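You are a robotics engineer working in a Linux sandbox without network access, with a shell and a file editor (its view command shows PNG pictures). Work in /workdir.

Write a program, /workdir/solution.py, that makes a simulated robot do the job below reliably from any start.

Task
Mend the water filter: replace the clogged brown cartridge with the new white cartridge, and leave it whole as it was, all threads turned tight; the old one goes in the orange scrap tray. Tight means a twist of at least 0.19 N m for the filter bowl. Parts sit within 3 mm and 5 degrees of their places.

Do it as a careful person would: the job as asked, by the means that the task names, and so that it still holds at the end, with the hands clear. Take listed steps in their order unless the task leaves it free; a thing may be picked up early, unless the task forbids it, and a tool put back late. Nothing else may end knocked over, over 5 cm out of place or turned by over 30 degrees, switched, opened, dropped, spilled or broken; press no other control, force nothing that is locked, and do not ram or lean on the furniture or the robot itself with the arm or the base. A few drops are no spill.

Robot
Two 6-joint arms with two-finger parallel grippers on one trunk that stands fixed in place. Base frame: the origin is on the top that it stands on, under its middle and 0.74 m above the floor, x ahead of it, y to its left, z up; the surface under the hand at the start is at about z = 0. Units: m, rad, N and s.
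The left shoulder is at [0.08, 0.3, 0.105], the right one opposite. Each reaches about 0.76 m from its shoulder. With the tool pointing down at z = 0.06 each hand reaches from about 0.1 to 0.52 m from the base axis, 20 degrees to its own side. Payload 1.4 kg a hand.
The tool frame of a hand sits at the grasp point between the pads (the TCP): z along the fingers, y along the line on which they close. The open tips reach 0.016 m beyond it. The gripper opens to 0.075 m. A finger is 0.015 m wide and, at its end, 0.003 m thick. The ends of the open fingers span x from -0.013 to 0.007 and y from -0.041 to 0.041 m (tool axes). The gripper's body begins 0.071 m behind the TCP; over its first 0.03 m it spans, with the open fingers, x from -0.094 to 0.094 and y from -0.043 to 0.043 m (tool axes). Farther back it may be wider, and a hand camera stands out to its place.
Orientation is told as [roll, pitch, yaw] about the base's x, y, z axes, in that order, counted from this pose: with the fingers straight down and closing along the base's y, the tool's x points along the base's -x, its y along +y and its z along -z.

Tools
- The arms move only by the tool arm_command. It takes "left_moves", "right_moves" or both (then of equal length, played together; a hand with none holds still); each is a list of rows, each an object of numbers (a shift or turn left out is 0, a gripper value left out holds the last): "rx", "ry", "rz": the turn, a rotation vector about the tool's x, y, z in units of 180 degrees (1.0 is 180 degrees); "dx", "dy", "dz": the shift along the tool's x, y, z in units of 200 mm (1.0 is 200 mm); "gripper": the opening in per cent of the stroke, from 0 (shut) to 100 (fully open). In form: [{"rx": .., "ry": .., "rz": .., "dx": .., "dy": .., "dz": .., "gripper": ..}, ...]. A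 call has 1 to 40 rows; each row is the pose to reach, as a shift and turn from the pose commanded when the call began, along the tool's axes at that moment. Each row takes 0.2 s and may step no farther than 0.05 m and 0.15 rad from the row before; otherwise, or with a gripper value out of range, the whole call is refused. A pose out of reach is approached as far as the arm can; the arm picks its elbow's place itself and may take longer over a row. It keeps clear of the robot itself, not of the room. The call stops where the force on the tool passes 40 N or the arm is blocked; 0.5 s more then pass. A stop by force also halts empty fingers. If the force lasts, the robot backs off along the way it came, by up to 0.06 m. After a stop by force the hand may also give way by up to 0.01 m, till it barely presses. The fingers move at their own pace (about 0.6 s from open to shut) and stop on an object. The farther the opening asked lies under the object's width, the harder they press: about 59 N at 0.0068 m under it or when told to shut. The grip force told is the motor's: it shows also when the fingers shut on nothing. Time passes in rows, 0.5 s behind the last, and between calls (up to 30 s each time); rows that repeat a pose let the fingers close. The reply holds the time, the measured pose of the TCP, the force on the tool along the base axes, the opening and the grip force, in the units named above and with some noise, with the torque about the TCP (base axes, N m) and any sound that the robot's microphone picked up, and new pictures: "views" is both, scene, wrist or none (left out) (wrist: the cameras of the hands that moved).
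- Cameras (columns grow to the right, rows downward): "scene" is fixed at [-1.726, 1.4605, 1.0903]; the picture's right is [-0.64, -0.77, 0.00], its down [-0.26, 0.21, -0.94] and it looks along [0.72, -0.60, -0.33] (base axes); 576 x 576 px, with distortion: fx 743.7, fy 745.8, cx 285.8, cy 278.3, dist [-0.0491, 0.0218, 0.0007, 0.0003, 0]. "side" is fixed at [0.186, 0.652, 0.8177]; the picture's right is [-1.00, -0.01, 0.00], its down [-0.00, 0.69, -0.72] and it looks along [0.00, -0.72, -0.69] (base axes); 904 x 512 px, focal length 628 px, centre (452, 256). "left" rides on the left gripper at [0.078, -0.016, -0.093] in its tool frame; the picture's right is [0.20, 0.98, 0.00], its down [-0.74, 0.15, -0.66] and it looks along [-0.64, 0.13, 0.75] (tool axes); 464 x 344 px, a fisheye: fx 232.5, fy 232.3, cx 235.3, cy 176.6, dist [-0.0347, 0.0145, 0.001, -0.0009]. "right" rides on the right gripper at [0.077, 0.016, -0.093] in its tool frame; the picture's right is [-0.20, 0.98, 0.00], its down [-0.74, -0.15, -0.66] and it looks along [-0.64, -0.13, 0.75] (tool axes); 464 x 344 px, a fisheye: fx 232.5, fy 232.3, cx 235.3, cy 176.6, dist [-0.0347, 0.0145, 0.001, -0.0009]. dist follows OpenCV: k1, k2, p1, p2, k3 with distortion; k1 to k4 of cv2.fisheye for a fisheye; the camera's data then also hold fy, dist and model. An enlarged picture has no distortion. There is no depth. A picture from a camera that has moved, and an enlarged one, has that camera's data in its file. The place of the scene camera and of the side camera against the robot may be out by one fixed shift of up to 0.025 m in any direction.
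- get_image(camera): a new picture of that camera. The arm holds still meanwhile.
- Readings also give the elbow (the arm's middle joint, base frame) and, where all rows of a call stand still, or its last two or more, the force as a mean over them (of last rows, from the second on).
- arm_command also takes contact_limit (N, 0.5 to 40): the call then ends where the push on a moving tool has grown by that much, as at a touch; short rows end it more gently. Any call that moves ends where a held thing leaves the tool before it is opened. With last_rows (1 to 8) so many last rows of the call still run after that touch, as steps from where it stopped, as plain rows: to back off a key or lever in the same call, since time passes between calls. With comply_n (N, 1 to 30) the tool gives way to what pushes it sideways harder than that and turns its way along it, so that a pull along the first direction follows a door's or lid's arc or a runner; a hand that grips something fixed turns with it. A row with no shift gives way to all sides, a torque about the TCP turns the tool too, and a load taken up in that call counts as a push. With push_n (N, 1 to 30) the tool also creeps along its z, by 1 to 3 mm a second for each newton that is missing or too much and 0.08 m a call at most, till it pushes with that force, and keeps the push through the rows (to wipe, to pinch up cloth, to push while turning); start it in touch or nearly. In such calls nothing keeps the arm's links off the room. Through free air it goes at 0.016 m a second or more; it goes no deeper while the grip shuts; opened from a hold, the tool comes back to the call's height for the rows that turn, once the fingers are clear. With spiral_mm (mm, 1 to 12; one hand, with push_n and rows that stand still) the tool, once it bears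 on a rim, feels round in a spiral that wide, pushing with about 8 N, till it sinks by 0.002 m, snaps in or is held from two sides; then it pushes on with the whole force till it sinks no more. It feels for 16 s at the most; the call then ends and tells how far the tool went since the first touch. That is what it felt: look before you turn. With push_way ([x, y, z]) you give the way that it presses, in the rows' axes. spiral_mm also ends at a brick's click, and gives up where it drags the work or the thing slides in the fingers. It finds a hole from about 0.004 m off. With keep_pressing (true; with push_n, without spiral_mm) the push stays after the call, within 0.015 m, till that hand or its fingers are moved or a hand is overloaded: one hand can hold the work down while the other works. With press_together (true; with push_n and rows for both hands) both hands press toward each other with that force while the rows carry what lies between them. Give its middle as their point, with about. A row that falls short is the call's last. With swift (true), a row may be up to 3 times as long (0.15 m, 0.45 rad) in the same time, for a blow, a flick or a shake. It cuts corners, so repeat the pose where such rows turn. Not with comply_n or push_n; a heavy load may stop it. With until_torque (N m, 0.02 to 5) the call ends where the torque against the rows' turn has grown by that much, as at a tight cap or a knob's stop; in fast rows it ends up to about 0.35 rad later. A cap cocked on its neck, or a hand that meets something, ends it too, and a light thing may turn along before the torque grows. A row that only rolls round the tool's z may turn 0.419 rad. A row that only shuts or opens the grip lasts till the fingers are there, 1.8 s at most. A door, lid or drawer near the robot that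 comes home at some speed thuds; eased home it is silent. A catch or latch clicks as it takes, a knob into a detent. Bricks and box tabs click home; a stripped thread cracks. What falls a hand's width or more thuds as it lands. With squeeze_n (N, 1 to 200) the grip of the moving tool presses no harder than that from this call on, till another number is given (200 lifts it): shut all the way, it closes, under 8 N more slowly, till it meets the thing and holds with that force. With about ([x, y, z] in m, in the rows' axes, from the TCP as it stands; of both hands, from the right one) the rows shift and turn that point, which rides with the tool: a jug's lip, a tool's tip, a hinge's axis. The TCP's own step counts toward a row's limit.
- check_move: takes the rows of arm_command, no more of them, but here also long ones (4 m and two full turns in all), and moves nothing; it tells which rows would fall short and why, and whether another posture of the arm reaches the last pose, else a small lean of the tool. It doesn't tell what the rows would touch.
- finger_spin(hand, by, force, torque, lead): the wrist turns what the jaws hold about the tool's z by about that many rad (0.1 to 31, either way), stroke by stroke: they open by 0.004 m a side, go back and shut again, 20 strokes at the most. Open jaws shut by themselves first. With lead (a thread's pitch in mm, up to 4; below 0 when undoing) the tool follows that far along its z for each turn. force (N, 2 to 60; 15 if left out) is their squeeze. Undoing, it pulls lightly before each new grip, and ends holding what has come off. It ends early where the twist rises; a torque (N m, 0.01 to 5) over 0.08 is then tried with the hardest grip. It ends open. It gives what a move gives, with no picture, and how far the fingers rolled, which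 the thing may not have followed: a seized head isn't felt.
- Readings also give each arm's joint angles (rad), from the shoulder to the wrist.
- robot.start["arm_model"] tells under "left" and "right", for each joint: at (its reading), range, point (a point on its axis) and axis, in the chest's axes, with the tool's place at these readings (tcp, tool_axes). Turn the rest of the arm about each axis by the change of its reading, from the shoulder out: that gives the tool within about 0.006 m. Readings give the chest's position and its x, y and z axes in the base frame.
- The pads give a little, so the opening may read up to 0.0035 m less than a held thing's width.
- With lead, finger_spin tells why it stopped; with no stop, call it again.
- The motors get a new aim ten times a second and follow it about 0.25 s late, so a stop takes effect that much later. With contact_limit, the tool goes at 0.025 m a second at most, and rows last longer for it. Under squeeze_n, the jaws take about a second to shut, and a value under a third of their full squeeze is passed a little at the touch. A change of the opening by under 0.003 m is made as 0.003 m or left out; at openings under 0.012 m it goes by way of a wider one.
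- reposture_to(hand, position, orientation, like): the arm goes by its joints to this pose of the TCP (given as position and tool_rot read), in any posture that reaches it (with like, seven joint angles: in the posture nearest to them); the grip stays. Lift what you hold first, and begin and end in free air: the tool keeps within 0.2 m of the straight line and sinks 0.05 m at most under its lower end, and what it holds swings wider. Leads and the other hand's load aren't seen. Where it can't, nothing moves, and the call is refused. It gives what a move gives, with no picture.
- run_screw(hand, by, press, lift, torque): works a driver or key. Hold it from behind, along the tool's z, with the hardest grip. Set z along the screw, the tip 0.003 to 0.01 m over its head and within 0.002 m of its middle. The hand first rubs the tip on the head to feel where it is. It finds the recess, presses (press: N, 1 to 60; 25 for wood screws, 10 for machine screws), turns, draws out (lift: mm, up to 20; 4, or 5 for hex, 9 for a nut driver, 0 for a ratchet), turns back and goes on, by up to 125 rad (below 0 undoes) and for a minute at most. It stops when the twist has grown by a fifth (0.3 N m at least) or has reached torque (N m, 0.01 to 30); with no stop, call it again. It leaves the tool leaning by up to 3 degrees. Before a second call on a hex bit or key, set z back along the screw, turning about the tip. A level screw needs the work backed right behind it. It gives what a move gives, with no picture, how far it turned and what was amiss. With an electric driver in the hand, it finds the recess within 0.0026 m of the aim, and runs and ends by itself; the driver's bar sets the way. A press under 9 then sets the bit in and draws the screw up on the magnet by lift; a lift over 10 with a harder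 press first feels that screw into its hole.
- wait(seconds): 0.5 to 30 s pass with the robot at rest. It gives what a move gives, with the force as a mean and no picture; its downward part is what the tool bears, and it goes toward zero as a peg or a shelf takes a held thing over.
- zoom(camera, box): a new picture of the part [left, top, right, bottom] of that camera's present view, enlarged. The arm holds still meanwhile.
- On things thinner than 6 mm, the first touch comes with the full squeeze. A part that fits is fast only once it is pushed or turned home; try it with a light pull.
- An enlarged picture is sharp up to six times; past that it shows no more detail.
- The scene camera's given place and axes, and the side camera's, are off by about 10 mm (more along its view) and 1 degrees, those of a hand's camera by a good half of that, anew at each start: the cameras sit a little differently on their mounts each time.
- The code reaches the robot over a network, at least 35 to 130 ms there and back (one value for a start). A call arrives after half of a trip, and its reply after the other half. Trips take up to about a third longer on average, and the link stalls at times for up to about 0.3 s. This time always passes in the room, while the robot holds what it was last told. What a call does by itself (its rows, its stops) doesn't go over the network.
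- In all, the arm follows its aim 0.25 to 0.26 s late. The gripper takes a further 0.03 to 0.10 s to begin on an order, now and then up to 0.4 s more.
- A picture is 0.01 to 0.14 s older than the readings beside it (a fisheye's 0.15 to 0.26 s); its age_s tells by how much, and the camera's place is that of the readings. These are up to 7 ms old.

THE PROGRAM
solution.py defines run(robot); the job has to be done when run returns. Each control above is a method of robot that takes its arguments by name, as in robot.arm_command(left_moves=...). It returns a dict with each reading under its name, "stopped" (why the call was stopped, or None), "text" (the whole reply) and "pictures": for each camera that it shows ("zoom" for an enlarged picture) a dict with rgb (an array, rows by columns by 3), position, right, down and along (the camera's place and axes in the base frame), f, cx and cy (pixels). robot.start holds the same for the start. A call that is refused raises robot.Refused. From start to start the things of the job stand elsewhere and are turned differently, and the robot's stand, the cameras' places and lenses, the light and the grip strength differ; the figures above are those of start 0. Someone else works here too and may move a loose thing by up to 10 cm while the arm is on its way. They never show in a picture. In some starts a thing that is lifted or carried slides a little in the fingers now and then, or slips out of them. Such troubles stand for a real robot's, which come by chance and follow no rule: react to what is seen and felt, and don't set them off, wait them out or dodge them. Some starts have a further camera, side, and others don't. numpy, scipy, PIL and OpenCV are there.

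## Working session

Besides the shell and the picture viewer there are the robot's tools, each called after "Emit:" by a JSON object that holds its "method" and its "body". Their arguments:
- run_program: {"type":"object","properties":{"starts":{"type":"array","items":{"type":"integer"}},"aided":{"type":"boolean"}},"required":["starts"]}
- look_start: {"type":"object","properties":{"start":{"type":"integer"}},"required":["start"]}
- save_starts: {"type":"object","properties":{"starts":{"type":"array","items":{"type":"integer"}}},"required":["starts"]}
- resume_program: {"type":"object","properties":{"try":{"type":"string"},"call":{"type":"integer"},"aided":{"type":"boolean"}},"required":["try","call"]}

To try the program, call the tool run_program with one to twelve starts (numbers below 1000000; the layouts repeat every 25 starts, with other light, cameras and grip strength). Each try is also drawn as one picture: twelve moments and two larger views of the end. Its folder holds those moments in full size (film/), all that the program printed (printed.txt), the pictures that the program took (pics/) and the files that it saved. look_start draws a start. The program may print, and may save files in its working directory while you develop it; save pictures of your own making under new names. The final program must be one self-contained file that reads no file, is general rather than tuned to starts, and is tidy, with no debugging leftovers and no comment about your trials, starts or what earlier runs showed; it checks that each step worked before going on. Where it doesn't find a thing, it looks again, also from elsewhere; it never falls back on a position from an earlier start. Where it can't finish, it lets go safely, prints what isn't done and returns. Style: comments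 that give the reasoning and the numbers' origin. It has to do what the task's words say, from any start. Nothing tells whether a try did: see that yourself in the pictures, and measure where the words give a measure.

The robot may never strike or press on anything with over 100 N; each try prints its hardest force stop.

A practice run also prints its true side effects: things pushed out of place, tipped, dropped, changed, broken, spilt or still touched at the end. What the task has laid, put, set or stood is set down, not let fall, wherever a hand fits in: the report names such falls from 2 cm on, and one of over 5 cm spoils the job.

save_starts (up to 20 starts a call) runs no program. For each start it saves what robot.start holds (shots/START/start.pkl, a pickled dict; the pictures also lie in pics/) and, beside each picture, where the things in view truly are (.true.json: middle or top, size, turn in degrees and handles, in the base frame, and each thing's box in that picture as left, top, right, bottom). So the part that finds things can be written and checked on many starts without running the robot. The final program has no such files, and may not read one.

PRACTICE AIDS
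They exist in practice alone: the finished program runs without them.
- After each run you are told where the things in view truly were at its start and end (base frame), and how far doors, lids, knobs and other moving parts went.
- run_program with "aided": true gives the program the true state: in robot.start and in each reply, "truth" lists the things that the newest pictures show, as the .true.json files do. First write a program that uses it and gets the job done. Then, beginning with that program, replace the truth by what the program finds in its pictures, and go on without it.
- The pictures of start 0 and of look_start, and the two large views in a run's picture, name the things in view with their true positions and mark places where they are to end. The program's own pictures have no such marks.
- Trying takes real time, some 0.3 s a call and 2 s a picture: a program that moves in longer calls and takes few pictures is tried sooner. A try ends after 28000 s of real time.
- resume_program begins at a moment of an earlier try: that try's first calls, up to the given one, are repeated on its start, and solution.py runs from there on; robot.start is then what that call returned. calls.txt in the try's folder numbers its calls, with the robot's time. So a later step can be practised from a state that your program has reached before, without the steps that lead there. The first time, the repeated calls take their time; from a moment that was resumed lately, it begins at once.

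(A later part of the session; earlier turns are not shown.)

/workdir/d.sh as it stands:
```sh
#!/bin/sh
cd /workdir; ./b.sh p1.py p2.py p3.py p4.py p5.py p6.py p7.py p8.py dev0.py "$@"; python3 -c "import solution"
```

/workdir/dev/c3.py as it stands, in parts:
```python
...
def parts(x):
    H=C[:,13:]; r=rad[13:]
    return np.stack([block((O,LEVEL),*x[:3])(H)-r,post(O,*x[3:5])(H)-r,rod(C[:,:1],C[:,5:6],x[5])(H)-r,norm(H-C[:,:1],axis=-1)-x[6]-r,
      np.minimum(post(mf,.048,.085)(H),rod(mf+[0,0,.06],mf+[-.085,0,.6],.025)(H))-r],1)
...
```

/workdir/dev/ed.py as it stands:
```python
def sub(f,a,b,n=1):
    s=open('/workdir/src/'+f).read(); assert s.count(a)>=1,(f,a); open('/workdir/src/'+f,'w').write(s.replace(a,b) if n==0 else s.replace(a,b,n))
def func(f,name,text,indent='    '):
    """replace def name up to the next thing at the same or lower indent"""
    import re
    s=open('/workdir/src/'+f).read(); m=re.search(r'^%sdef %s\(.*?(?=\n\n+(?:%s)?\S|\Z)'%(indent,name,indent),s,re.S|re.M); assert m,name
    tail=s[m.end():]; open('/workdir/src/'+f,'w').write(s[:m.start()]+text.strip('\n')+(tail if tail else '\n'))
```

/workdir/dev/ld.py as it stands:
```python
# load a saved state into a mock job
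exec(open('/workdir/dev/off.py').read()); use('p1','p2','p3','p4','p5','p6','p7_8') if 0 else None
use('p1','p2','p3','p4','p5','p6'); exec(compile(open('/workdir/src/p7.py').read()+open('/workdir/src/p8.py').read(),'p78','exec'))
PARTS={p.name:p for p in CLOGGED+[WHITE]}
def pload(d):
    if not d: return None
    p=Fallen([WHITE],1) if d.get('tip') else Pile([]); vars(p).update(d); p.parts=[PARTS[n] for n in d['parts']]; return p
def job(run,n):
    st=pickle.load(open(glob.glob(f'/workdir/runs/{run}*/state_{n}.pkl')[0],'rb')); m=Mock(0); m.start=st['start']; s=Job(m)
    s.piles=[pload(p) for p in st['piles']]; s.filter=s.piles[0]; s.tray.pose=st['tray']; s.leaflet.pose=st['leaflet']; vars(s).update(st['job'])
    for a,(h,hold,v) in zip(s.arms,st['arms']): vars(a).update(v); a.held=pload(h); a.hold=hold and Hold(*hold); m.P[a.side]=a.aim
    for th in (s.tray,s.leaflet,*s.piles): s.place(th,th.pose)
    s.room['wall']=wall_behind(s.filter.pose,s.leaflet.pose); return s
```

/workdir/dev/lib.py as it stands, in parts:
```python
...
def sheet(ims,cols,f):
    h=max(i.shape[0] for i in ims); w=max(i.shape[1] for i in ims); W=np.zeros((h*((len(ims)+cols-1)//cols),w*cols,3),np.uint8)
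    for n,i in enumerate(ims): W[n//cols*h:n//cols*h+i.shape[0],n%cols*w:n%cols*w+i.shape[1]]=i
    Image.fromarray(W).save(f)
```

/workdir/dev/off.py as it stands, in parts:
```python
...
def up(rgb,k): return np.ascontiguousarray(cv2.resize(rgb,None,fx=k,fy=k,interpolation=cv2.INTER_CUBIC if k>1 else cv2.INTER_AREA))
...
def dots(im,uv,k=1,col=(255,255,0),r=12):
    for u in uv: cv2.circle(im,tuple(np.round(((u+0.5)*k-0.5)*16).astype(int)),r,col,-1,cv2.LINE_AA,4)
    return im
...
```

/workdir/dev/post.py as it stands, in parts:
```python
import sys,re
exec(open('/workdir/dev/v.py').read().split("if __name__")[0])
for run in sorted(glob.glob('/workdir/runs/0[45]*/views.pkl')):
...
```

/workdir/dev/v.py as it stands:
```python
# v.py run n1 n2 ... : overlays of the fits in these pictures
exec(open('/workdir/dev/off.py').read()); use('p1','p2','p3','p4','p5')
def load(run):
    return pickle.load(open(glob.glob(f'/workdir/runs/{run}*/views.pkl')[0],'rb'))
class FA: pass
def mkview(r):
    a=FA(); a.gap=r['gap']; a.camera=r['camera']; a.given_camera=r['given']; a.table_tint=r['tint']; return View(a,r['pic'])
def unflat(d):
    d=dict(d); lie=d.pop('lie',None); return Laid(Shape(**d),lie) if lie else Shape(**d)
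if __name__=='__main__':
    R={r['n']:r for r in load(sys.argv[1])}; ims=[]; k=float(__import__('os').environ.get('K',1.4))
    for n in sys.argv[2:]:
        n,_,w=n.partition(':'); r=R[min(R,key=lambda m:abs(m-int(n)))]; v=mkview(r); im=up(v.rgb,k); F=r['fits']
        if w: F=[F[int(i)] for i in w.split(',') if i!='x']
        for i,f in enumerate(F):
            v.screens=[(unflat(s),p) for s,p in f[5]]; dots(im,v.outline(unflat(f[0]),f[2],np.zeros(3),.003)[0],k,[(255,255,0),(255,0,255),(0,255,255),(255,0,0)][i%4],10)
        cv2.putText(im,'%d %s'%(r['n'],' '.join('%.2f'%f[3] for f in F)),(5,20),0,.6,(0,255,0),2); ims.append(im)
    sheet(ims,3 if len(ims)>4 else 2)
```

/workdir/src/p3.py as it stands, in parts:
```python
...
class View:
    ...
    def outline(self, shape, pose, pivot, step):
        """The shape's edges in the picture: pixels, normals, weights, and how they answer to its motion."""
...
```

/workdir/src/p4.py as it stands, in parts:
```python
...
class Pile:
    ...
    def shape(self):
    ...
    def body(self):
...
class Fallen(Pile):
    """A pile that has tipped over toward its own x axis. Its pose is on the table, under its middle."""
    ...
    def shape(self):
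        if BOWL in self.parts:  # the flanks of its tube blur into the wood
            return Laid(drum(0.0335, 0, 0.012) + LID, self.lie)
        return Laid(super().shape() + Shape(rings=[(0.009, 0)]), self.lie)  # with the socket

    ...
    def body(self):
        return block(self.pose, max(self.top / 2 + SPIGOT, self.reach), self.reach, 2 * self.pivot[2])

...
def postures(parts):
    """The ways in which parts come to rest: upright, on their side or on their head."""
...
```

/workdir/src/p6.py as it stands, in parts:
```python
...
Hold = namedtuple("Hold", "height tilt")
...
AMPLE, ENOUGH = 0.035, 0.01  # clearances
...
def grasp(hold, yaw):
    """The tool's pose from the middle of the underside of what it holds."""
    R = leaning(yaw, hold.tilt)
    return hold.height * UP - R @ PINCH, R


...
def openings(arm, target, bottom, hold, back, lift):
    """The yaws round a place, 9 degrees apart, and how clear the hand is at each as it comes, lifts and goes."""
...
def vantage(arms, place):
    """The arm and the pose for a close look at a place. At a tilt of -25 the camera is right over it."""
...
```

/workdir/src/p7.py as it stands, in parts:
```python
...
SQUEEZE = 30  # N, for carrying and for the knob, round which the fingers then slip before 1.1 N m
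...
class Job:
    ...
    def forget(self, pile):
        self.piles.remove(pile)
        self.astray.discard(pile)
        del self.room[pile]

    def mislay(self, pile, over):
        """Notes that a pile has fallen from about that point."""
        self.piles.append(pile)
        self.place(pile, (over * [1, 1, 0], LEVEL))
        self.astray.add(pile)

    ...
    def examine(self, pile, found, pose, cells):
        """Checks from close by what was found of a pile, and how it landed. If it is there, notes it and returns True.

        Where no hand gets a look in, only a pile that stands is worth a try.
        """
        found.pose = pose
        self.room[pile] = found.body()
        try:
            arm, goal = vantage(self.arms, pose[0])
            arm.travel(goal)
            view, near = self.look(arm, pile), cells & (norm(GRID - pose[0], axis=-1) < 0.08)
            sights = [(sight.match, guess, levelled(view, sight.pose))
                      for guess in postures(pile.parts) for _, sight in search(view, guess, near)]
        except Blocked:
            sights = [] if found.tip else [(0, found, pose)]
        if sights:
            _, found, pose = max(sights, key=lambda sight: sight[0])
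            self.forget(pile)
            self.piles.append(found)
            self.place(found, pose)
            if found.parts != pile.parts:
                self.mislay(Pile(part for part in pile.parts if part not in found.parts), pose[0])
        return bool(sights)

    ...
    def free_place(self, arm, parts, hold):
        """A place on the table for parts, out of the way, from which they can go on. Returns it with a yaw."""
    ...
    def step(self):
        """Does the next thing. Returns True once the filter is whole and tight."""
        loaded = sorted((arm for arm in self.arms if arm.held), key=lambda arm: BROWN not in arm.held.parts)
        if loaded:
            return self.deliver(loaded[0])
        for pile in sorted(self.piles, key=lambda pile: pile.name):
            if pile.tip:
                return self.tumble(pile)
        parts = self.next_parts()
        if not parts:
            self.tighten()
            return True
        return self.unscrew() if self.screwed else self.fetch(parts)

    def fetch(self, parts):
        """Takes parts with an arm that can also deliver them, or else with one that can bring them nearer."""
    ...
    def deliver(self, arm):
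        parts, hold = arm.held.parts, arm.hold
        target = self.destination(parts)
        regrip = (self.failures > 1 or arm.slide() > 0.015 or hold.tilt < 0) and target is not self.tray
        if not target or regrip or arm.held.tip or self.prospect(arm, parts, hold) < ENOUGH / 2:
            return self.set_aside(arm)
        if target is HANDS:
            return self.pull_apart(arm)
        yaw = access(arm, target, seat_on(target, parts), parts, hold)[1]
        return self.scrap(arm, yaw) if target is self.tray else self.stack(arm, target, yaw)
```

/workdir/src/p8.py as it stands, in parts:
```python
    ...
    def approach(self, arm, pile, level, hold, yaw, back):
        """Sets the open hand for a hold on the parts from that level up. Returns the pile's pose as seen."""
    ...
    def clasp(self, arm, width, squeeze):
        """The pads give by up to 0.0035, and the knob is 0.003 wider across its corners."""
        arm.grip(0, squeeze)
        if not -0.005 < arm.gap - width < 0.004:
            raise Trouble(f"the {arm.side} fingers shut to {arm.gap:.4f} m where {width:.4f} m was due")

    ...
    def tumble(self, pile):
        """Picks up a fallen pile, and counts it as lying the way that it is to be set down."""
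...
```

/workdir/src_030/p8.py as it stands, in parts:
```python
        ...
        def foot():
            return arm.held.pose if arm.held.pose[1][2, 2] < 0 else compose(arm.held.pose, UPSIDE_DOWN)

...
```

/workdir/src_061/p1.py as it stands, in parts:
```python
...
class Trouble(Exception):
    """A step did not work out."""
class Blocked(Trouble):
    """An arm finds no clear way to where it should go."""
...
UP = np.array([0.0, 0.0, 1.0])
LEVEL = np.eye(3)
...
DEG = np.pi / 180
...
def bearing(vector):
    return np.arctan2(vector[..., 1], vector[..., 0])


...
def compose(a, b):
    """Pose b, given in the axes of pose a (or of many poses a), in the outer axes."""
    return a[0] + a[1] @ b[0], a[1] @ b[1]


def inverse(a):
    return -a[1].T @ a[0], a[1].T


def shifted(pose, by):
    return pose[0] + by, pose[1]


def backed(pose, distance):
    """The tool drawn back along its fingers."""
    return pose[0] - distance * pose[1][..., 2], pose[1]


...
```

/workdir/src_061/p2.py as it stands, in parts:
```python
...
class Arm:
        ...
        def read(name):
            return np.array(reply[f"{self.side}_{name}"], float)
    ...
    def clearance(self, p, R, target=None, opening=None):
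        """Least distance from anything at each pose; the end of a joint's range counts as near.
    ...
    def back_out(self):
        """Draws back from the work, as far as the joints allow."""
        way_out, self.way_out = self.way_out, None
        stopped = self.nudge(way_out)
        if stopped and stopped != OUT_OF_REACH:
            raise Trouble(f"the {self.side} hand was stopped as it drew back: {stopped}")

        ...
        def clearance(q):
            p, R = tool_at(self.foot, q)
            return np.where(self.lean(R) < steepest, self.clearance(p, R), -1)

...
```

```bash
cd /workdir; for r in 031_start74 050_start238 051_start238 054_start264 059_start282 059_start292 062_start351; do echo == $r; grep -A400 "left the tool" runs/$r/dev.txt | grep -E "LOOK|TROUBLE" | cut -c1-260 | (head -3; echo ...; tail -3); ls runs/$r/*.pkl | xargs -n1 basename | tr '\n' ' '; echo; done
```

```text
== 031_start74
 695  859.4    ! TROUBLE the left arm was stopped on its way: stopped in row 1 (right hand): the held thing left the tool; the commanded pose is now the measured one
 695  859.4   ! TROUBLE the left arm was stopped on its way: stopped in row 1 (right hand): the held thing left the tool; the commanded pose is now the measured one
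 787  983.5    ! TROUBLE the bowl is nowhere to be seen
...
state_150.pkl state_201.pkl state_226.pkl state_257.pkl state_282.pkl state_299.pkl state_334.pkl state_351.pkl state_381.pkl state_400.pkl state_41.pkl state_415.pkl state_444.pkl state_475.pkl state_502.pkl state_523.pkl state_552.pkl state_558.pkl state_564.pkl state_576.pkl state_588.pkl state_613.pkl state_638.pkl state_663.pkl state_688.pkl state_695.pkl state_787.pkl 
== 050_start238
 794  931.2   ! TROUBLE the right arm was stopped on its way: stopped in row 5 (right hand): the held thing left the tool; the commanded pose is now the measured one
 824  984.6   LOOK r mesh(219 188 10 t161) tray(197 -236 14 t0) whit(134 145 16 t0) brow(195 -236 20 t180) carb(202 279 26 t88) resi(214 185 27 t161) top (204 297 27 t88) mesh(133 145 34 t0) bowl(251 240 73 t0 y153)
 826  986.2    LOOK r mesh(219 188 10 t161) tray(197 -236 14 t0) whit(134 145 16 t0) brow(195 -236 20 t180) carb(202 279 26 t88) resi(214 185 27 t161) top (204 297 27 t88) mesh(133 145 34 t0) bowl(251 240 73 t0 y153)
...
 898 1061.1   LOOK l mesh(218 185 10 t161) tray(197 -236 14 t0) whit(134 145 16 t0) brow(195 -236 20 t180) carb(201 279 26 t88) resi(214 181 27 t161) top (204 297 27 t88) mesh(133 145 34 t0) bowl(264 257 116 t0 y150)
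 914 1073.3   LOOK l mesh(218 185 10 t161) tray(197 -236 14 t0) whit(134 145 16 t0) brow(195 -236 20 t180) carb(201 279 26 t88) resi(214 181 27 t161) top (204 297 27 t88) mesh(133 145 34 t0) bowl(263 255 73 t0 y149)
 918 1078.0   LOOK l mesh(218 185 10 t161) tray(197 -236 14 t0) whit(134 145 16 t0) brow(195 -236 20 t180) carb(201 279 26 t88) resi(214 181 27 t161) top (204 297 27 t88) mesh(133 145 34 t0) bowl(261 254 73 t0 y153)
state_222.pkl state_257.pkl state_281.pkl state_305.pkl state_327.pkl state_350.pkl state_374.pkl state_402.pkl state_443.pkl state_463.pkl state_500.pkl state_518.pkl state_543.pkl state_581.pkl state_597.pkl state_634.pkl state_654.pkl state_676.pkl state_679.pkl state_684.pkl state_695.pkl state_698.pkl state_712.pkl state_740.pkl state_743.pkl state_746.pkl state_769.pkl state_792.pkl state_819.pkl state_848.pkl state_851.pkl state_854.pkl state_87.pkl state_877.pkl views.pkl 
== 051_start238
 538  684.8   ! TROUBLE the left hand was stopped as it drew back: stopped in row 6 (left hand): the held thing left the tool; the commanded pose is now the measured one
 542  688.9    LOOK l mesh(270 113 10 t161) tray(197 -236 14 t0) resi(380 359 16 t0) brow(195 -236 20 t180) whit(266 118 26 t161) mesh(380 359 34 t0) carb(380 359 51 t0) top (380 359 69 t0) bowl(262 252 73 t0 y143)
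 566  730.0   LOOK l mesh(270 113 10 t161) tray(197 -236 14 t0) resi(380 359 16 t0) brow(195 -236 20 t180) whit(266 118 26 t161) mesh(380 359 34 t0) carb(380 359 51 t0) top (380 359 69 t0) bowl(262 252 73 t0 y143)
...
state_562.pkl state_586.pkl state_610.pkl state_634.pkl state_658.pkl state_662.pkl state_686.pkl state_710.pkl state_734.pkl views.pkl 
== 054_start264
 637  777.3   ! TROUBLE the left arm was stopped on its way: stopped in row 6 (left hand): the held thing left the tool; the commanded pose is now the measured one
...
state_246.pkl state_273.pkl state_297.pkl state_311.pkl state_335.pkl state_357.pkl state_379.pkl state_393.pkl state_41.pkl state_416.pkl state_436.pkl state_467.pkl state_489.pkl state_521.pkl state_541.pkl state_559.pkl state_585.pkl state_611.pkl state_635.pkl state_703.pkl views.pkl 
== 059_start282
 330  422.1   ! TROUBLE the left arm was stopped on its way: stopped in row 6 (left hand): the held thing left the tool; the commanded pose is now the measured one
 421  562.6   LOOK l tray(222 -350 14 t0) whit(30 -140 16 t0) resi(262 -83 16 t0) carb(362 111 27 t87) top (363 129 28 t87) mesh(262 -82 34 t0) brow(165 -71 58 t0) bowl(261 232 73 t0 y52) mesh(165 -71 76 t0)
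 421  562.6   ! TROUBLE the white cartridge stands 0.036 m from where it was seen
...
 523  697.3   LOOK r tray(222 -350 14 t0) whit(196 81 16 t0) resi(262 -83 16 t0) carb(362 111 27 t87) top (363 129 28 t87) mesh(262 -82 34 t0) brow(221 -349 66 t179) bowl(261 232 73 t0 y52) mesh(325 447 316 t40)
 525  698.8   LOOK r tray(222 -350 14 t0) whit(196 81 16 t0) resi(262 -83 16 t0) carb(362 111 27 t87) top (363 129 28 t87) mesh(262 -82 34 t0) brow(225 -351 37 t179) bowl(261 232 73 t0 y52) mesh(325 447 316 t40)
 541  718.1   ! TROUBLE the white cartridge stands 0.028 m from where it was seen
state_249.pkl state_286.pkl state_308.pkl state_328.pkl state_41.pkl state_416.pkl state_421.pkl state_440.pkl state_462.pkl state_480.pkl state_513.pkl state_518.pkl state_536.pkl state_541.pkl state_583.pkl state_609.pkl state_627.pkl state_645.pkl state_663.pkl state_902.pkl views.pkl 
== 059_start292
 477  602.2   LOOK l whit(245 470 16 t0) resi(433 331 16 t0) mesh(433 331 34 t0) carb(434 330 51 t0) top (434 330 69 t0) bowl(289 275 73 t0 y25) brow(164 -74 336 t87) mesh(166 -56 337 t87)
 477  602.2   ! TROUBLE the lower mesh can't be made out in the hand
 526  674.6   LOOK r tray(287 -374 14 t0) whit(245 470 16 t0) resi(433 331 16 t0) mesh(433 331 34 t0) carb(434 330 51 t0) mesh(297 -376 52 t180) top (434 330 69 t0) brow(297 -376 70 t180) bowl(289 275 73 t0 y25)
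...
 751  942.8   LOOK l mesh(290 -374 13 t180) tray(287 -374 14 t0) whit(245 470 16 t0) resi(432 336 16 t0) brow(290 -374 30 t180) mesh(432 336 34 t0) carb(432 335 51 t0) top (432 335 69 t0) bowl(289 275 73 t0 y25)
 751  942.8   ! TROUBLE the lower mesh isn't in sight
 775  979.9   LOOK l mesh(290 -374 13 t180) tray(287 -374 14 t0) whit(245 470 16 t0) resi(432 336 16 t0) brow(290 -374 30 t180) mesh(432 336 34 t0) carb(432 335 51 t0) top (432 335 69 t0) bowl(289 275 73 t0 y25)
state_1009.pkl state_1053.pkl state_247.pkl state_282.pkl state_305.pkl state_331.pkl state_354.pkl state_360.pkl state_379.pkl state_397.pkl state_41.pkl state_420.pkl state_445.pkl state_523.pkl state_537.pkl state_543.pkl state_559.pkl state_607.pkl state_631.pkl state_655.pkl state_679.pkl state_703.pkl state_728.pkl state_747.pkl state_771.pkl state_791.pkl state_801.pkl state_813.pkl state_819.pkl state_827.pkl state_871.pkl state_897.pkl state_921.pkl state_965.pkl views.pkl 
== 062_start351
 481  585.2   ! TROUBLE the white cartridge slipped out
 570  730.1   ! TROUBLE the white cartridge is nowhere to be seen
 656  862.1   ! TROUBLE the white cartridge is nowhere to be seen
...
state_160.pkl state_193.pkl state_210.pkl state_228.pkl state_255.pkl state_279.pkl state_303.pkl state_327.pkl state_350.pkl state_366.pkl state_395.pkl state_41.pkl state_415.pkl state_466.pkl views.pkl 
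```

```bash
cd /workdir; cat > dev/q62.py <<'E'
# examine views: best fit per posture
exec(open('/workdir/dev/v.py').read().split("if __name__")[0])
ims=[]
for run,ns in [a.split(':') for a in sys.argv[1:]]:
    R={r['n']:r for r in load(run)}
    for n in ns.split(','):
        r=R[min(R,key=lambda m:abs(m-int(n)))]; v=mkview(r); F=sorted(r['fits'],key=lambda f:-f[3]); k=1.25; im=up(v.rgb,k); seen={}
        for f in F:
            lie=f[0].get('lie'); key=(0 if lie is None else round(np.degrees(np.arccos(lie[1][2,2]))),len(f[0]['drums']))
            if key not in seen:
                seen[key]=round(float(f[3]),2)
                if len(seen)<3:
                    v.screens=[(unflat(s),p) for s,p in f[5]]; dots(im,v.outline(unflat(f[0]),f[2],np.zeros(3),.003)[0],k,[(255,255,0),(255,0,255)][len(seen)-1],10)
        print(run,r['n'],len(F),seen); cv2.putText(im,'%s %d'%(run[-3:],r['n']),(5,20),0,.6,(0,255,0),2); ims.append(im)
sheet(ims,3)
E
python3 dev/q62.py 067_start413:420,463,512 067_start414:426,469 067_start412:325,370 067_start411:295,340
```

```text
067_start413 420 2 {(161, 3): 0.69}
067_start413 463 0 {}
067_start413 512 10 {(86, 3): 0.83, (161, 3): 0.49, (0, 3): 0.24}
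067_start414 426 9 {(86, 3): 0.78, (161, 3): 0.45, (0, 3): 0.42}
067_start414 469 12 {(86, 3): 0.84, (161, 3): 0.52}
067_start412 325 22 {(86, 3): 0.75, (161, 3): 0.42, (0, 3): 0.33}
067_start412 370 18 {(86, 3): 0.88, (0, 3): 0.58, (161, 3): 0.42}
067_start411 295 31 {(86, 3): 0.69, (161, 3): 0.46, (0, 3): 0.4}
067_start411 340 12 {(86, 3): 0.8, (161, 3): 0.39}
```

View /workdir/pics/m.png

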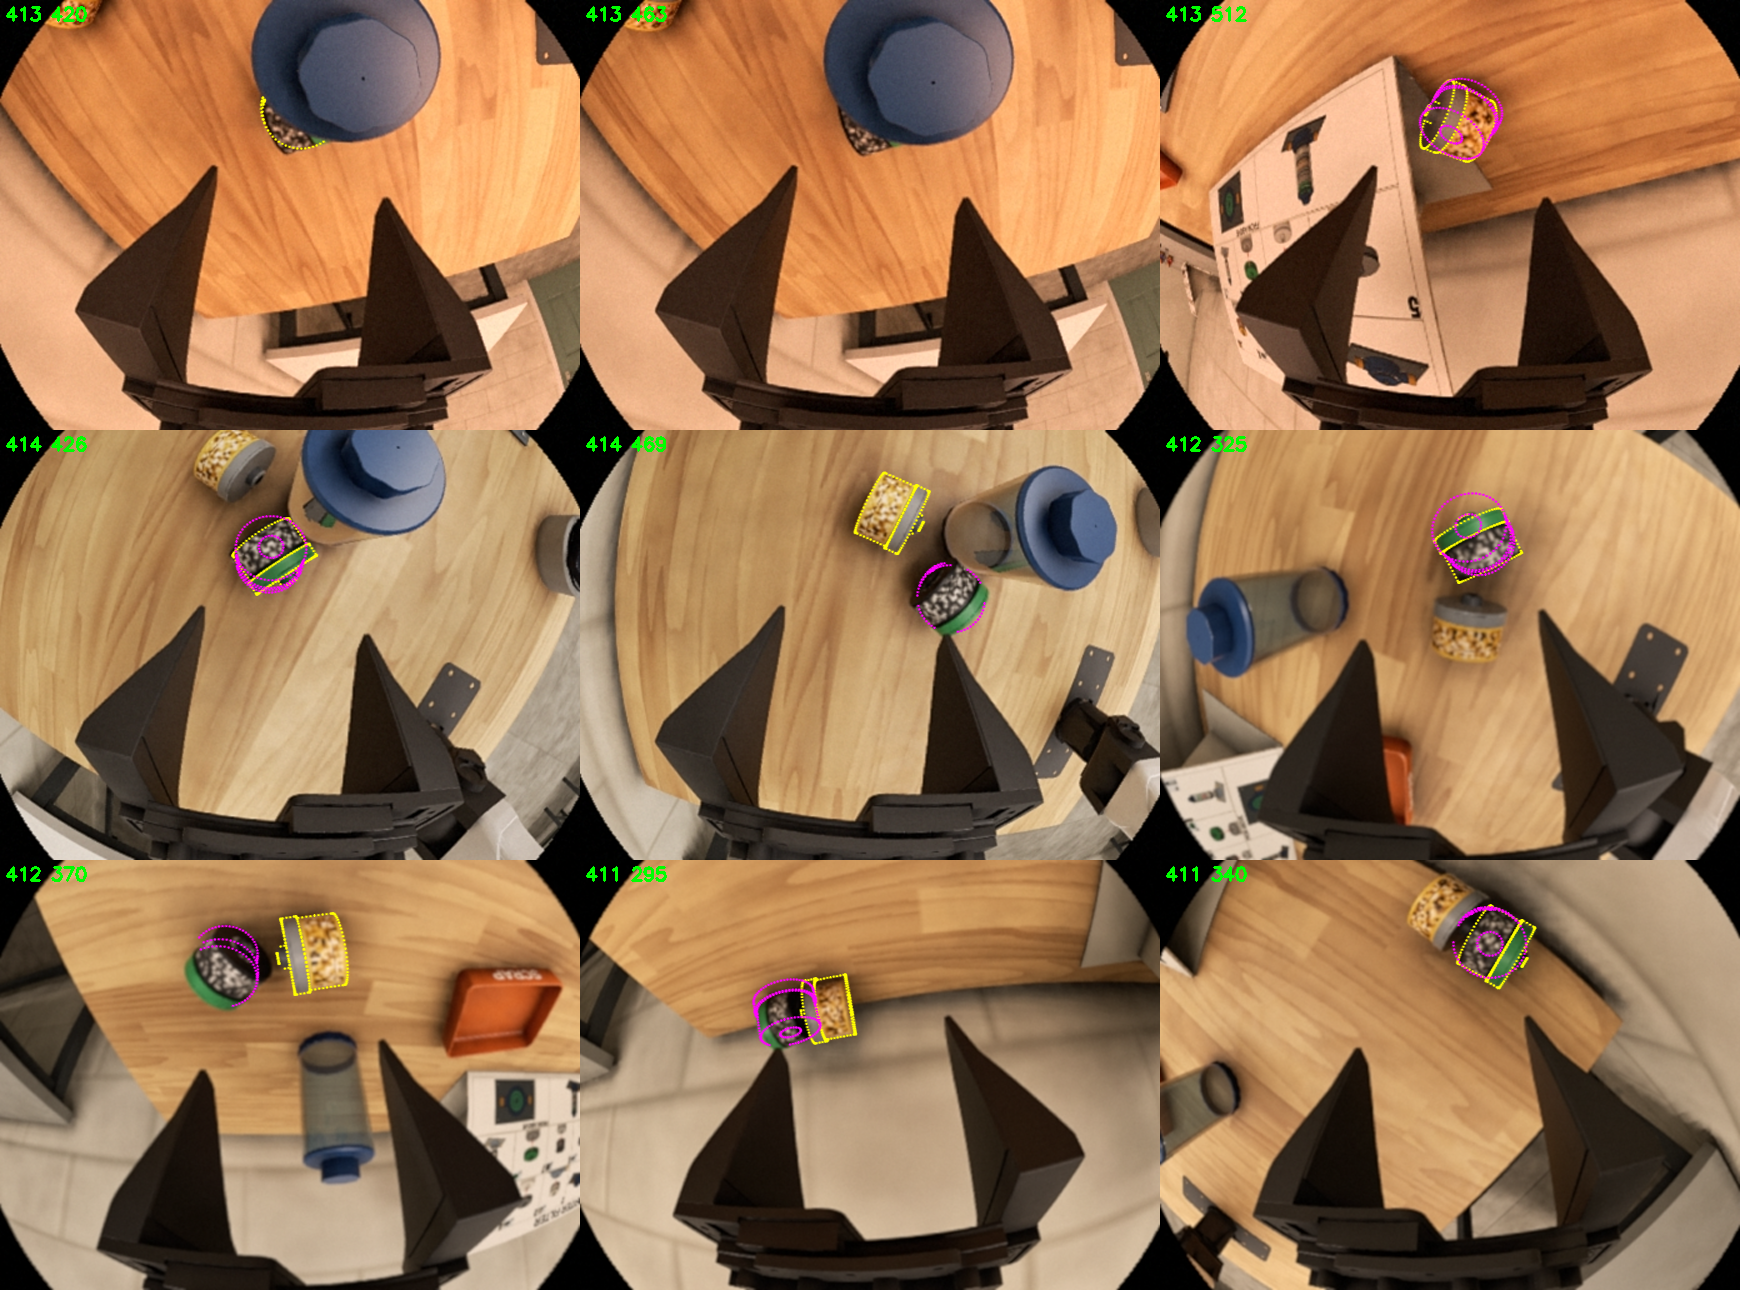

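```bash
cd /workdir; cat > /tmp/e2.py <<'E'
exec(open('dev/ed.py').read())
func('p6.py','vantage','''def vantage(arms, pile, place):
    """The arm and the pose for a close look at a pile, past its neighbours. At a tilt of -25 the camera is over it."""
    yaws, tilts = np.array(list(itertools.product(range(0, 360, 15), range(-25, 30, 10)))).T * DEG
    p, R = backed(shifted(grasp(Hold(0.04, tilts), yaws), place), 0.09)
    clear = []
    for arm in arms:
        ray = np.linspace(compose((p, R), arm.camera)[0], place + 0.06 * UP, 5)
        in_view = np.min([body(ray).min(0) for key, body in arm.room.items() if key is not pile], 0) + 0.005
        clear.append(np.minimum(arm.clearance(p, R), in_view).clip(-1, -1 if arm.held else AMPLE))
    i, k = np.unravel_index(np.argmax(clear - 0.01 * tilts), np.shape(clear))
    if clear[i][k] < ENOUGH:
        raise Blocked("no hand gets a close look")
    return arms[i], (p[k], R[k])
''',indent='')
func('p6.py','flip','''def flips(arm, pile):
    """Ways to right a fallen pile: (merit, hold, yaw, and the load and the hold as which it is then set down).

    The fingers pinch its middle and turn it about their closing line, from its head onto its side or from there onto
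    its foot. The table limits their tilt, so it may be let go still leaning, by up to 0.6 of what it falls back from.
    Without room for that, it is first moved into the open as it lies.
    """
    goal = postures(pile.parts)[int(pile.tip > np.pi / 2)].tip
    slack = 0.6 * abs(np.arctan2(pile.reach, pile.top / 2) - goal)
    loads = [(Fallen(pile.parts, goal + lean), 1 - 0.01 * lean) for lean in np.linspace(0, slack, 4)]
    for tilt in np.arange(-48, 49, 8) * DEG:
        hold = Hold(pile.pivot[2], tilt)
        yaws, clear = openings(arm, pile, pile.pose[0], hold, 0.085, 0.045)
        for (load, gain), turn in itertools.product(loads + [(pile, 0)], (0, np.pi)):
            after = Hold(load.pivot[2], tilt + np.cos(turn) * (pile.tip - load.tip))
            square = (np.cos(yaws - turn - bearing(pile.pose[1][:, 0])) > np.cos(5 * DEG)) | (pile.tip > 170 * DEG)
            if square.any() and abs(after.tilt) < np.interp(after.height, [0.03, 0.07], [41, 52]) * DEG:
                k = np.argmax(np.where(square, clear, -1))
                merit = clear[k] + gain * (clear[k] > 0) - 0.005 * max(abs(tilt), abs(after.tilt))
                yield merit, hold, yaws[k], Fallen(pile.parts, load.tip, inverse(grasp(after, turn))), after
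''',indent='')
func('p8.py','tumble','''    def tumble(self, fallen):
        """Picks up a fallen pile, and counts it as lying the way that it is to be set down.

        What rolls mostly ends against something. If that is a pile which hems it in, that one is moved first.
        """
        ways = [(*way, arm, pile) for pile in fallen for arm in self.arms for way in flips(arm, pile)]
        merit, hold, yaw, load, after, arm, pile = max(ways, key=lambda way: way[0])
        if merit < -ENOUGH / 2:
            for other in self.piles:
                if other not in [self.filter, *fallen] and min(other.body()(it.pose[0]) for it in fallen) < 0.09:
                    return self.fetch(list(other.parts))
            raise Trouble(f"neither hand gets at the fallen {pile.name}")
        self.approach(arm, pile, 0, hold, yaw, 0.085)
        self.clasp(arm, 2 * pile.parts[0].radius, SQUEEZE)
        self.forget(pile)
        arm.held, arm.hold, arm.stance, arm.way_out = load, after, LEVEL, shifted(arm.pose, 0.045 * UP)
        arm.back_out()
''')
sub('p7.py','''        for pile in sorted(self.piles, key=lambda pile: pile.name):
            if pile.tip:
                return self.tumble(pile)
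''','''        fallen = [pile for pile in self.piles if pile.tip]
        if fallen:
            return self.tumble(fallen)
''')
sub('p7.py','vantage(self.arms, pose[0])','vantage(self.arms, pile, pose[0])')
sub('p7.py','regrip or arm.held.tip or','regrip or isinstance(arm.held, Fallen) or')
sub('p8.py','''        self.piles.append(pile)
        self.room_to_press''','''        pile = min(postures(pile.parts), key=lambda posture: abs(posture.tip - pile.tip)) if pile.tip else pile
        self.piles.append(pile)
        self.room_to_press''')
E
python3 /tmp/e2.py; awk 'length>120{print FILENAME": "$0}' src/p?.py; grep -n "def set_aside" -A26 src/p8.py
```

```text
155:    def set_aside(self, arm):
156-        """Stands the load on the table. That works by feel, so also with a load that has slid out of sight."""
157-        pile = arm.held
158-        place, yaw = self.free_place(arm, pile.parts, arm.hold)
159-        self.hover(arm, place + 0.045 * UP, yaw)
160-        self.measure_load(self.look(arm), needed=False)
161-        above = mated(arm.underside(), (place + 0.045 * UP, yawed(yaw) @ arm.stance), arm.aim[1])
162-        arm.glide(shifted(above, -0.01 * UP))
163-        depth = self.lower(arm, 0.06)
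164-        self.measure_load(self.look(arm), needed=False)
165-        foot, axes = compose(arm.pose, arm.underside())
166-        # The readings are up to 0.025 out, or more if place after place seems too high.
167-        if depth >= 0.06 or foot[2] > 0.025 + 0.01 * self.failures:
168-            self.places = self.places[norm((self.places - place)[:, :2], axis=1) > 0.07]
169-            arm.glide(above)
170-            raise Trouble(f"the place meant for the {pile.name} isn't bare table")
171-        pile = min(postures(pile.parts), key=lambda posture: abs(posture.tip - pile.tip)) if pile.tip else pile
172-        self.piles.append(pile)
173-        self.room_to_press *= 0.5 if pile.parts == [WHITE] else 1  # it won't get much better than this
174-        self.place(pile, (foot * [1, 1, 0], yawed(bearing(axes[:, 0]))))
175-        arm.way_out = backed(arm.pose, stand_off(pile.parts, arm.hold))
176-        self.withdraw(arm)
177-        self.find(arm, pile)
178-
179-    def scrap(self, arm, yaw):
180-        self.hover(arm, self.tray.pose[0] + 0.055 * UP, yaw)
181-        seen, arm.way_out = self.find(arm, self.tray), arm.aim
```

```bash
cd /workdir; cat > /tmp/e3.py <<'E'
exec(open('dev/ed.py').read())
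sub('p8.py','''        pile = min(postures(pile.parts), key=lambda posture: abs(posture.tip - pile.tip)) if pile.tip else pile
''','''        pile = min(postures(pile.parts), key=lambda settled: abs(settled.tip - arm.held.tip))
''')
E
python3 /tmp/e3.py; cat > dev/q63.py <<'E'
exec(open('/workdir/dev/ld.py').read())
for run,n in (('067_start414',469),('067_start412',370),('067_start412',419),('067_start413',512),('067_start409',458),('067_start411',340)):
    s=job(run,n); print(run,n)
    for pile in s.piles:
        if pile.tip:
            t=time.time(); W=[(*w,a) for a in s.arms for w in flips(a,pile)]; m,hold,yaw,load,after,a=max(W,key=lambda w:w[0])
            print('  ',pile.name,round(pile.tip/DEG),pile.pose[0],'merit %.3f'%m,a.side,'tilt %d->%d'%(hold.tilt/DEG,after.tilt/DEG),'tip',round(load.tip/DEG),'%.1fs'%(time.time()-t),end=' ')
            try: print(s.free_place(a,pile.parts,after),end=' ')
            except Trouble as e: print(e,end=' ')
            try: a,(p,R)=vantage(s.arms,pile,pile.pose[0]); print('eye',compose((p,R),a.camera)[0])
            except Trouble as e: print(e)
E
python3 dev/q63.py
```

```text
067_start414 469
   carbon cartridge 86 [ 0.2913  0.1856 -0.    ] merit -0.030 left tilt 48->-38 tip 0 0.3s (array([0.406, 0.36 , 0.   ]), np.float64(-1.5561730687965987)) eye [0.3034 0.1954 0.2475]
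   resin cartridge 86 [0.3492 0.1357 0.    ] merit -0.015 left tilt 8->8 tip 86 0.3s (array([0.462, 0.248, 0.   ]), np.float64(-0.1286389340683577)) eye [0.3634 0.1421 0.2475]
067_start412 370
   carbon cartridge 86 [ 0.2518 -0.4129 -0.    ] merit 0.015 right tilt 0->0 tip 86 0.3s (array([ 0.434, -0.452,  0.   ]), np.float64(-2.270981692417287)) eye [ 0.2326 -0.4065  0.2349]
   resin cartridge 86 [ 0.2333 -0.3381 -0.    ] merit 0.993 right tilt -16->35 tip 35 0.3s (array([0.322, 0.164, 0.   ]), np.float64(1.0567712106130325)) eye [ 0.1407 -0.2651  0.1964]
067_start412 419
   resin cartridge 86 [ 0.2333 -0.3381 -0.    ] merit 0.999 right tilt -16->35 tip 35 0.3s (array([0.322, 0.164, 0.   ]), np.float64(1.0567712106130325)) eye [ 0.1407 -0.2651  0.1964]
   carbon cartridge 86 [ 0.4273 -0.4561 -0.    ] merit 1.025 right tilt -40->34 tip 11 0.3s (array([0.322, 0.164, 0.   ]), np.float64(1.0567712106130325)) eye [ 0.4314 -0.476   0.2349]
067_start413 512
   carbon cartridge 161 [0.3281 0.3858 0.    ] merit -0.011 left tilt -8->-8 tip 161 0.3s (array([0.238, 0.528, 0.   ]), np.float64(2.0074913042929907)) eye [0.3348 0.4091 0.2416]
   resin cartridge 86 [0.4391 0.2091 0.    ] merit -0.051 left tilt -8->-8 tip 86 0.3s (array([0.238, 0.528, 0.   ]), np.float64(2.0074913042929907)) eye [0.4515 0.2298 0.2416]
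067_start409 458
   carbon cartridge 86 [ 0.5301 -0.2745  0.    ] merit -0.055 right tilt 0->0 tip 86 0.3s (array([ 0.35, -0.2 ,  0.  ]), np.float64(0.3320594675428866)) eye [ 0.515  -0.2709  0.2512]
067_start411 340
   resin cartridge 86 [ 0.5757 -0.3769  0.    ] merit -0.055 right tilt -16->-16 tip 86 0.3s (array([ 0.182, -0.452,  0.   ]), np.float64(0.3621842395952347)) no hand gets a close look
   carbon cartridge 86 [ 0.6028 -0.4364 -0.    ] merit -0.091 right tilt -40->-40 tip 86 0.3s (array([ 0.238, -0.424,  0.   ]), np.float64(-2.4934156993936183)) no hand gets a close look
```

```bash
cd /workdir; sed -i 's/merit = clear\[k\] + gain \* (clear\[k\] > 0) -/merit = clear[k] + gain * (clear[k] > ENOUGH \/ 2) -/' src/p6.py; awk 'length>120{print FILENAME": "$0}' src/p?.py; python3 - <<'E'
import pickle
for f in ('050_start238/state_792','054_start264/state_635','059_start282/state_328','062_start351/state_466','031_start74/state_688'):
    st=pickle.load(open(f'/workdir/runs/{f}.pkl','rb'))
    print(f,{k:getattr(v,'shape',v) for k,v in st['job'].items()},list(st['arms'][0][2]),[a[0] and a[0]['parts'] for a in st['arms']],[p['parts'] for p in st['piles']])
E
sed -n '793,796p' runs/050_start238/calls.txt; grep -n "left the tool" -B3 runs/050_start238/dev.txt | cut -c1-150 | head
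```

```text
050_start238/state_792 {'screwed': False, 'places': (2795, 3), 'room_to_press': 0.009000000000000001, 'vanished': [], 'replans': 0, 'failures': 0, 'drift': (3,)} ['side', 'mirror', 'foot', 'stance', 'way_out', 'rest', 'failed', 'table_tint', 'pose', 'force', 'torque', 'gap', 'given_camera', 'camera', 'aim'] [None, ['bowl']] [['base', 'white cartridge', 'lower mesh', 'resin cartridge', 'upper mesh', 'carbon cartridge', 'strainer']]
054_start264/state_635 {'screwed': False, 'places': (2795, 3), 'room_to_press': 0.009000000000000001, 'vanished': [], 'replans': 0, 'failures': 0, 'drift': (3,)} ['side', 'mirror', 'foot', 'stance', 'way_out', 'rest', 'failed', 'table_tint', 'pose', 'force', 'torque', 'gap', 'given_camera', 'camera', 'aim'] [['bowl'], None] [['base', 'white cartridge', 'lower mesh', 'resin cartridge', 'upper mesh', 'carbon cartridge', 'strainer']]
059_start282/state_328 {'screwed': False, 'places': (2795, 3), 'room_to_press': 0.018000000000000002, 'vanished': [], 'replans': 0, 'failures': 0, 'drift': (3,)} ['side', 'mirror', 'foot', 'stance', 'way_out', 'rest', 'failed', 'table_tint', 'pose', 'force', 'torque', 'gap', 'given_camera', 'camera', 'aim'] [['resin cartridge', 'upper mesh', 'carbon cartridge', 'strainer'], None] [['base', 'brown cartridge', 'lower mesh'], ['white cartridge'], ['bowl']]
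062_start351/state_466 {'screwed': False, 'places': (2795, 3), 'room_to_press': 0.009000000000000001, 'vanished': [], 'replans': 0, 'failures': 0, 'drift': (3,)} ['side', 'mirror', 'foot', 'stance', 'way_out', 'rest', 'failed', 'table_tint', 'pose', 'force', 'torque', 'gap', 'given_camera', 'camera', 'aim'] [None, None] [['base'], ['bowl'], ['resin cartridge', 'upper mesh', 'carbon cartridge', 'strainer'], ['white cartridge', 'lower mesh']]
031_start74/state_688 {'screwed': False, 'places': (458, 3), 'leeway': 0.032, 'drift': (3,)} ['side', 'mirror', 'foot', 'stance', 'way_out', 'rest', 'failed', 'table_tint', 'pose', 'force', 'torque', 'gap', 'given_camera', 'camera', 'aim'] [None, ['bowl']] [['base', 'white cartridge', 'lower mesh', 'resin cartridge', 'upper mesh', 'carbon cartridge', 'strainer']]
793 928.6 s check_move
794 931.2 s arm_command
795 932.0 s arm_command
796 933.3 s arm_command
1346- 792  928.1  > recover
1347- 792  928.1  STEP ['bas+whi+low+res+upp+car+str'] [None, 'bow']
1348- 792  928.1  > stack right filter 0.9091
1349: 794  931.2   NOTE stopped in row 5 (right hand): the held thing left the tool; the commanded pose is now the measured one ['stopped in row 5 (ri
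1350- 794  931.2   . r n18  p [228.1 200.7 187.1] aim-p [0.0 0.0 0.0] [0.0 0.0 0.0] F [ 0.1  0.1 -0.4] T [0.0 10.0 0.0] gap 21.5 Y153/73
1351: 794  931.2   ! TROUBLE the right arm was stopped on its way: stopped in row 5 (right hand): the held thing left the tool; the commanded pose is 
```

```bash
cd /workdir; echo /workdir/runs/059_start282/state_328.pkl > resume.txt; cat > src/x5.py <<'E'
MAX_FAILURES = 3
MAX_STEPS = 40
E
./d.sh x5.py; sed -n '329,332p' runs/059_start282/calls.txt
```

```text
329 419.2 s check_move
330 422.1 s arm_command
331 422.9 s arm_command
332 424.1 s arm_command
```

Emit:
{"method": "resume_program", "body": {"try": "059_start282", "call": 330, "aided": true}}

```text
start 282: the program ran to its end; ended at 1484 s after 814 calls; force stops 0; side effects: none; picture: runs/068_start282/film.png
truly, at the start (base frame, m): white cartridge middle [0.03, -0.14, 0.016], turned -74.0 degrees; mesh screen middle [0.165, -0.07, 0.076], turned -90.0 degrees; resin cartridge middle [0.165, -0.07, 0.093], turned -90.0 degrees; mesh screen middle [0.165, -0.07, 0.111], turned -90.0 degrees; carbon cartridge middle [0.165, -0.07, 0.128], turned -90.0 degrees; top strainer middle [0.165, -0.07, 0.146], turned -90.0 degrees; filter bowl middle [0.165, -0.07, 0.107], turned -90.0 degrees; clogged brown cartridge middle [0.165, -0.07, 0.058], turned -90.0 degrees; orange scrap tray top [0.222, -0.35, 0.004], turned -62.0 degrees; orange scrap tray middle [0.222, -0.35, 0.014], turned -62.0 degrees; filter leaflet middle [0.432, -0.135, 0.133], turned -89.0 degrees
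truly, at the end (base frame, m): white cartridge middle [0.165, -0.07, 0.058], turned -29.0 degrees; mesh screen middle [0.165, -0.071, 0.076], turned -76.0 degrees; resin cartridge middle [0.165, -0.071, 0.093], turned -6.0 degrees; mesh screen middle [0.165, -0.071, 0.111], turned -6.0 degrees; carbon cartridge middle [0.165, -0.071, 0.128], turned 93.0 degrees; top strainer middle [0.165, -0.071, 0.146], turned 92.0 degrees; filter bowl middle [0.165, -0.07, 0.107], turned -31.0 degrees; clogged brown cartridge middle [0.224, -0.352, 0.02], turned -35.0 degrees; orange scrap tray top [0.222, -0.35, 0.004], turned -62.0 degrees; orange scrap tray middle [0.222, -0.35, 0.014], turned -62.0 degrees; filter leaflet middle [0.432, -0.135, 0.133], turned -89.0 degrees
Planning anew: the white cartridge stands 0.036 m from where it was seen.
Planning anew: the scrap tray stands 0.025 m from where it was seen.
Trying again: the resin cartridge didn't come up.
Planning anew: the resin cartridge stands 0.026 m from where it was seen.
Planning anew: the filter stands 0.028 m from where it was seen.
The filter is whole and tight. The brown cartridge is in the tray.
```

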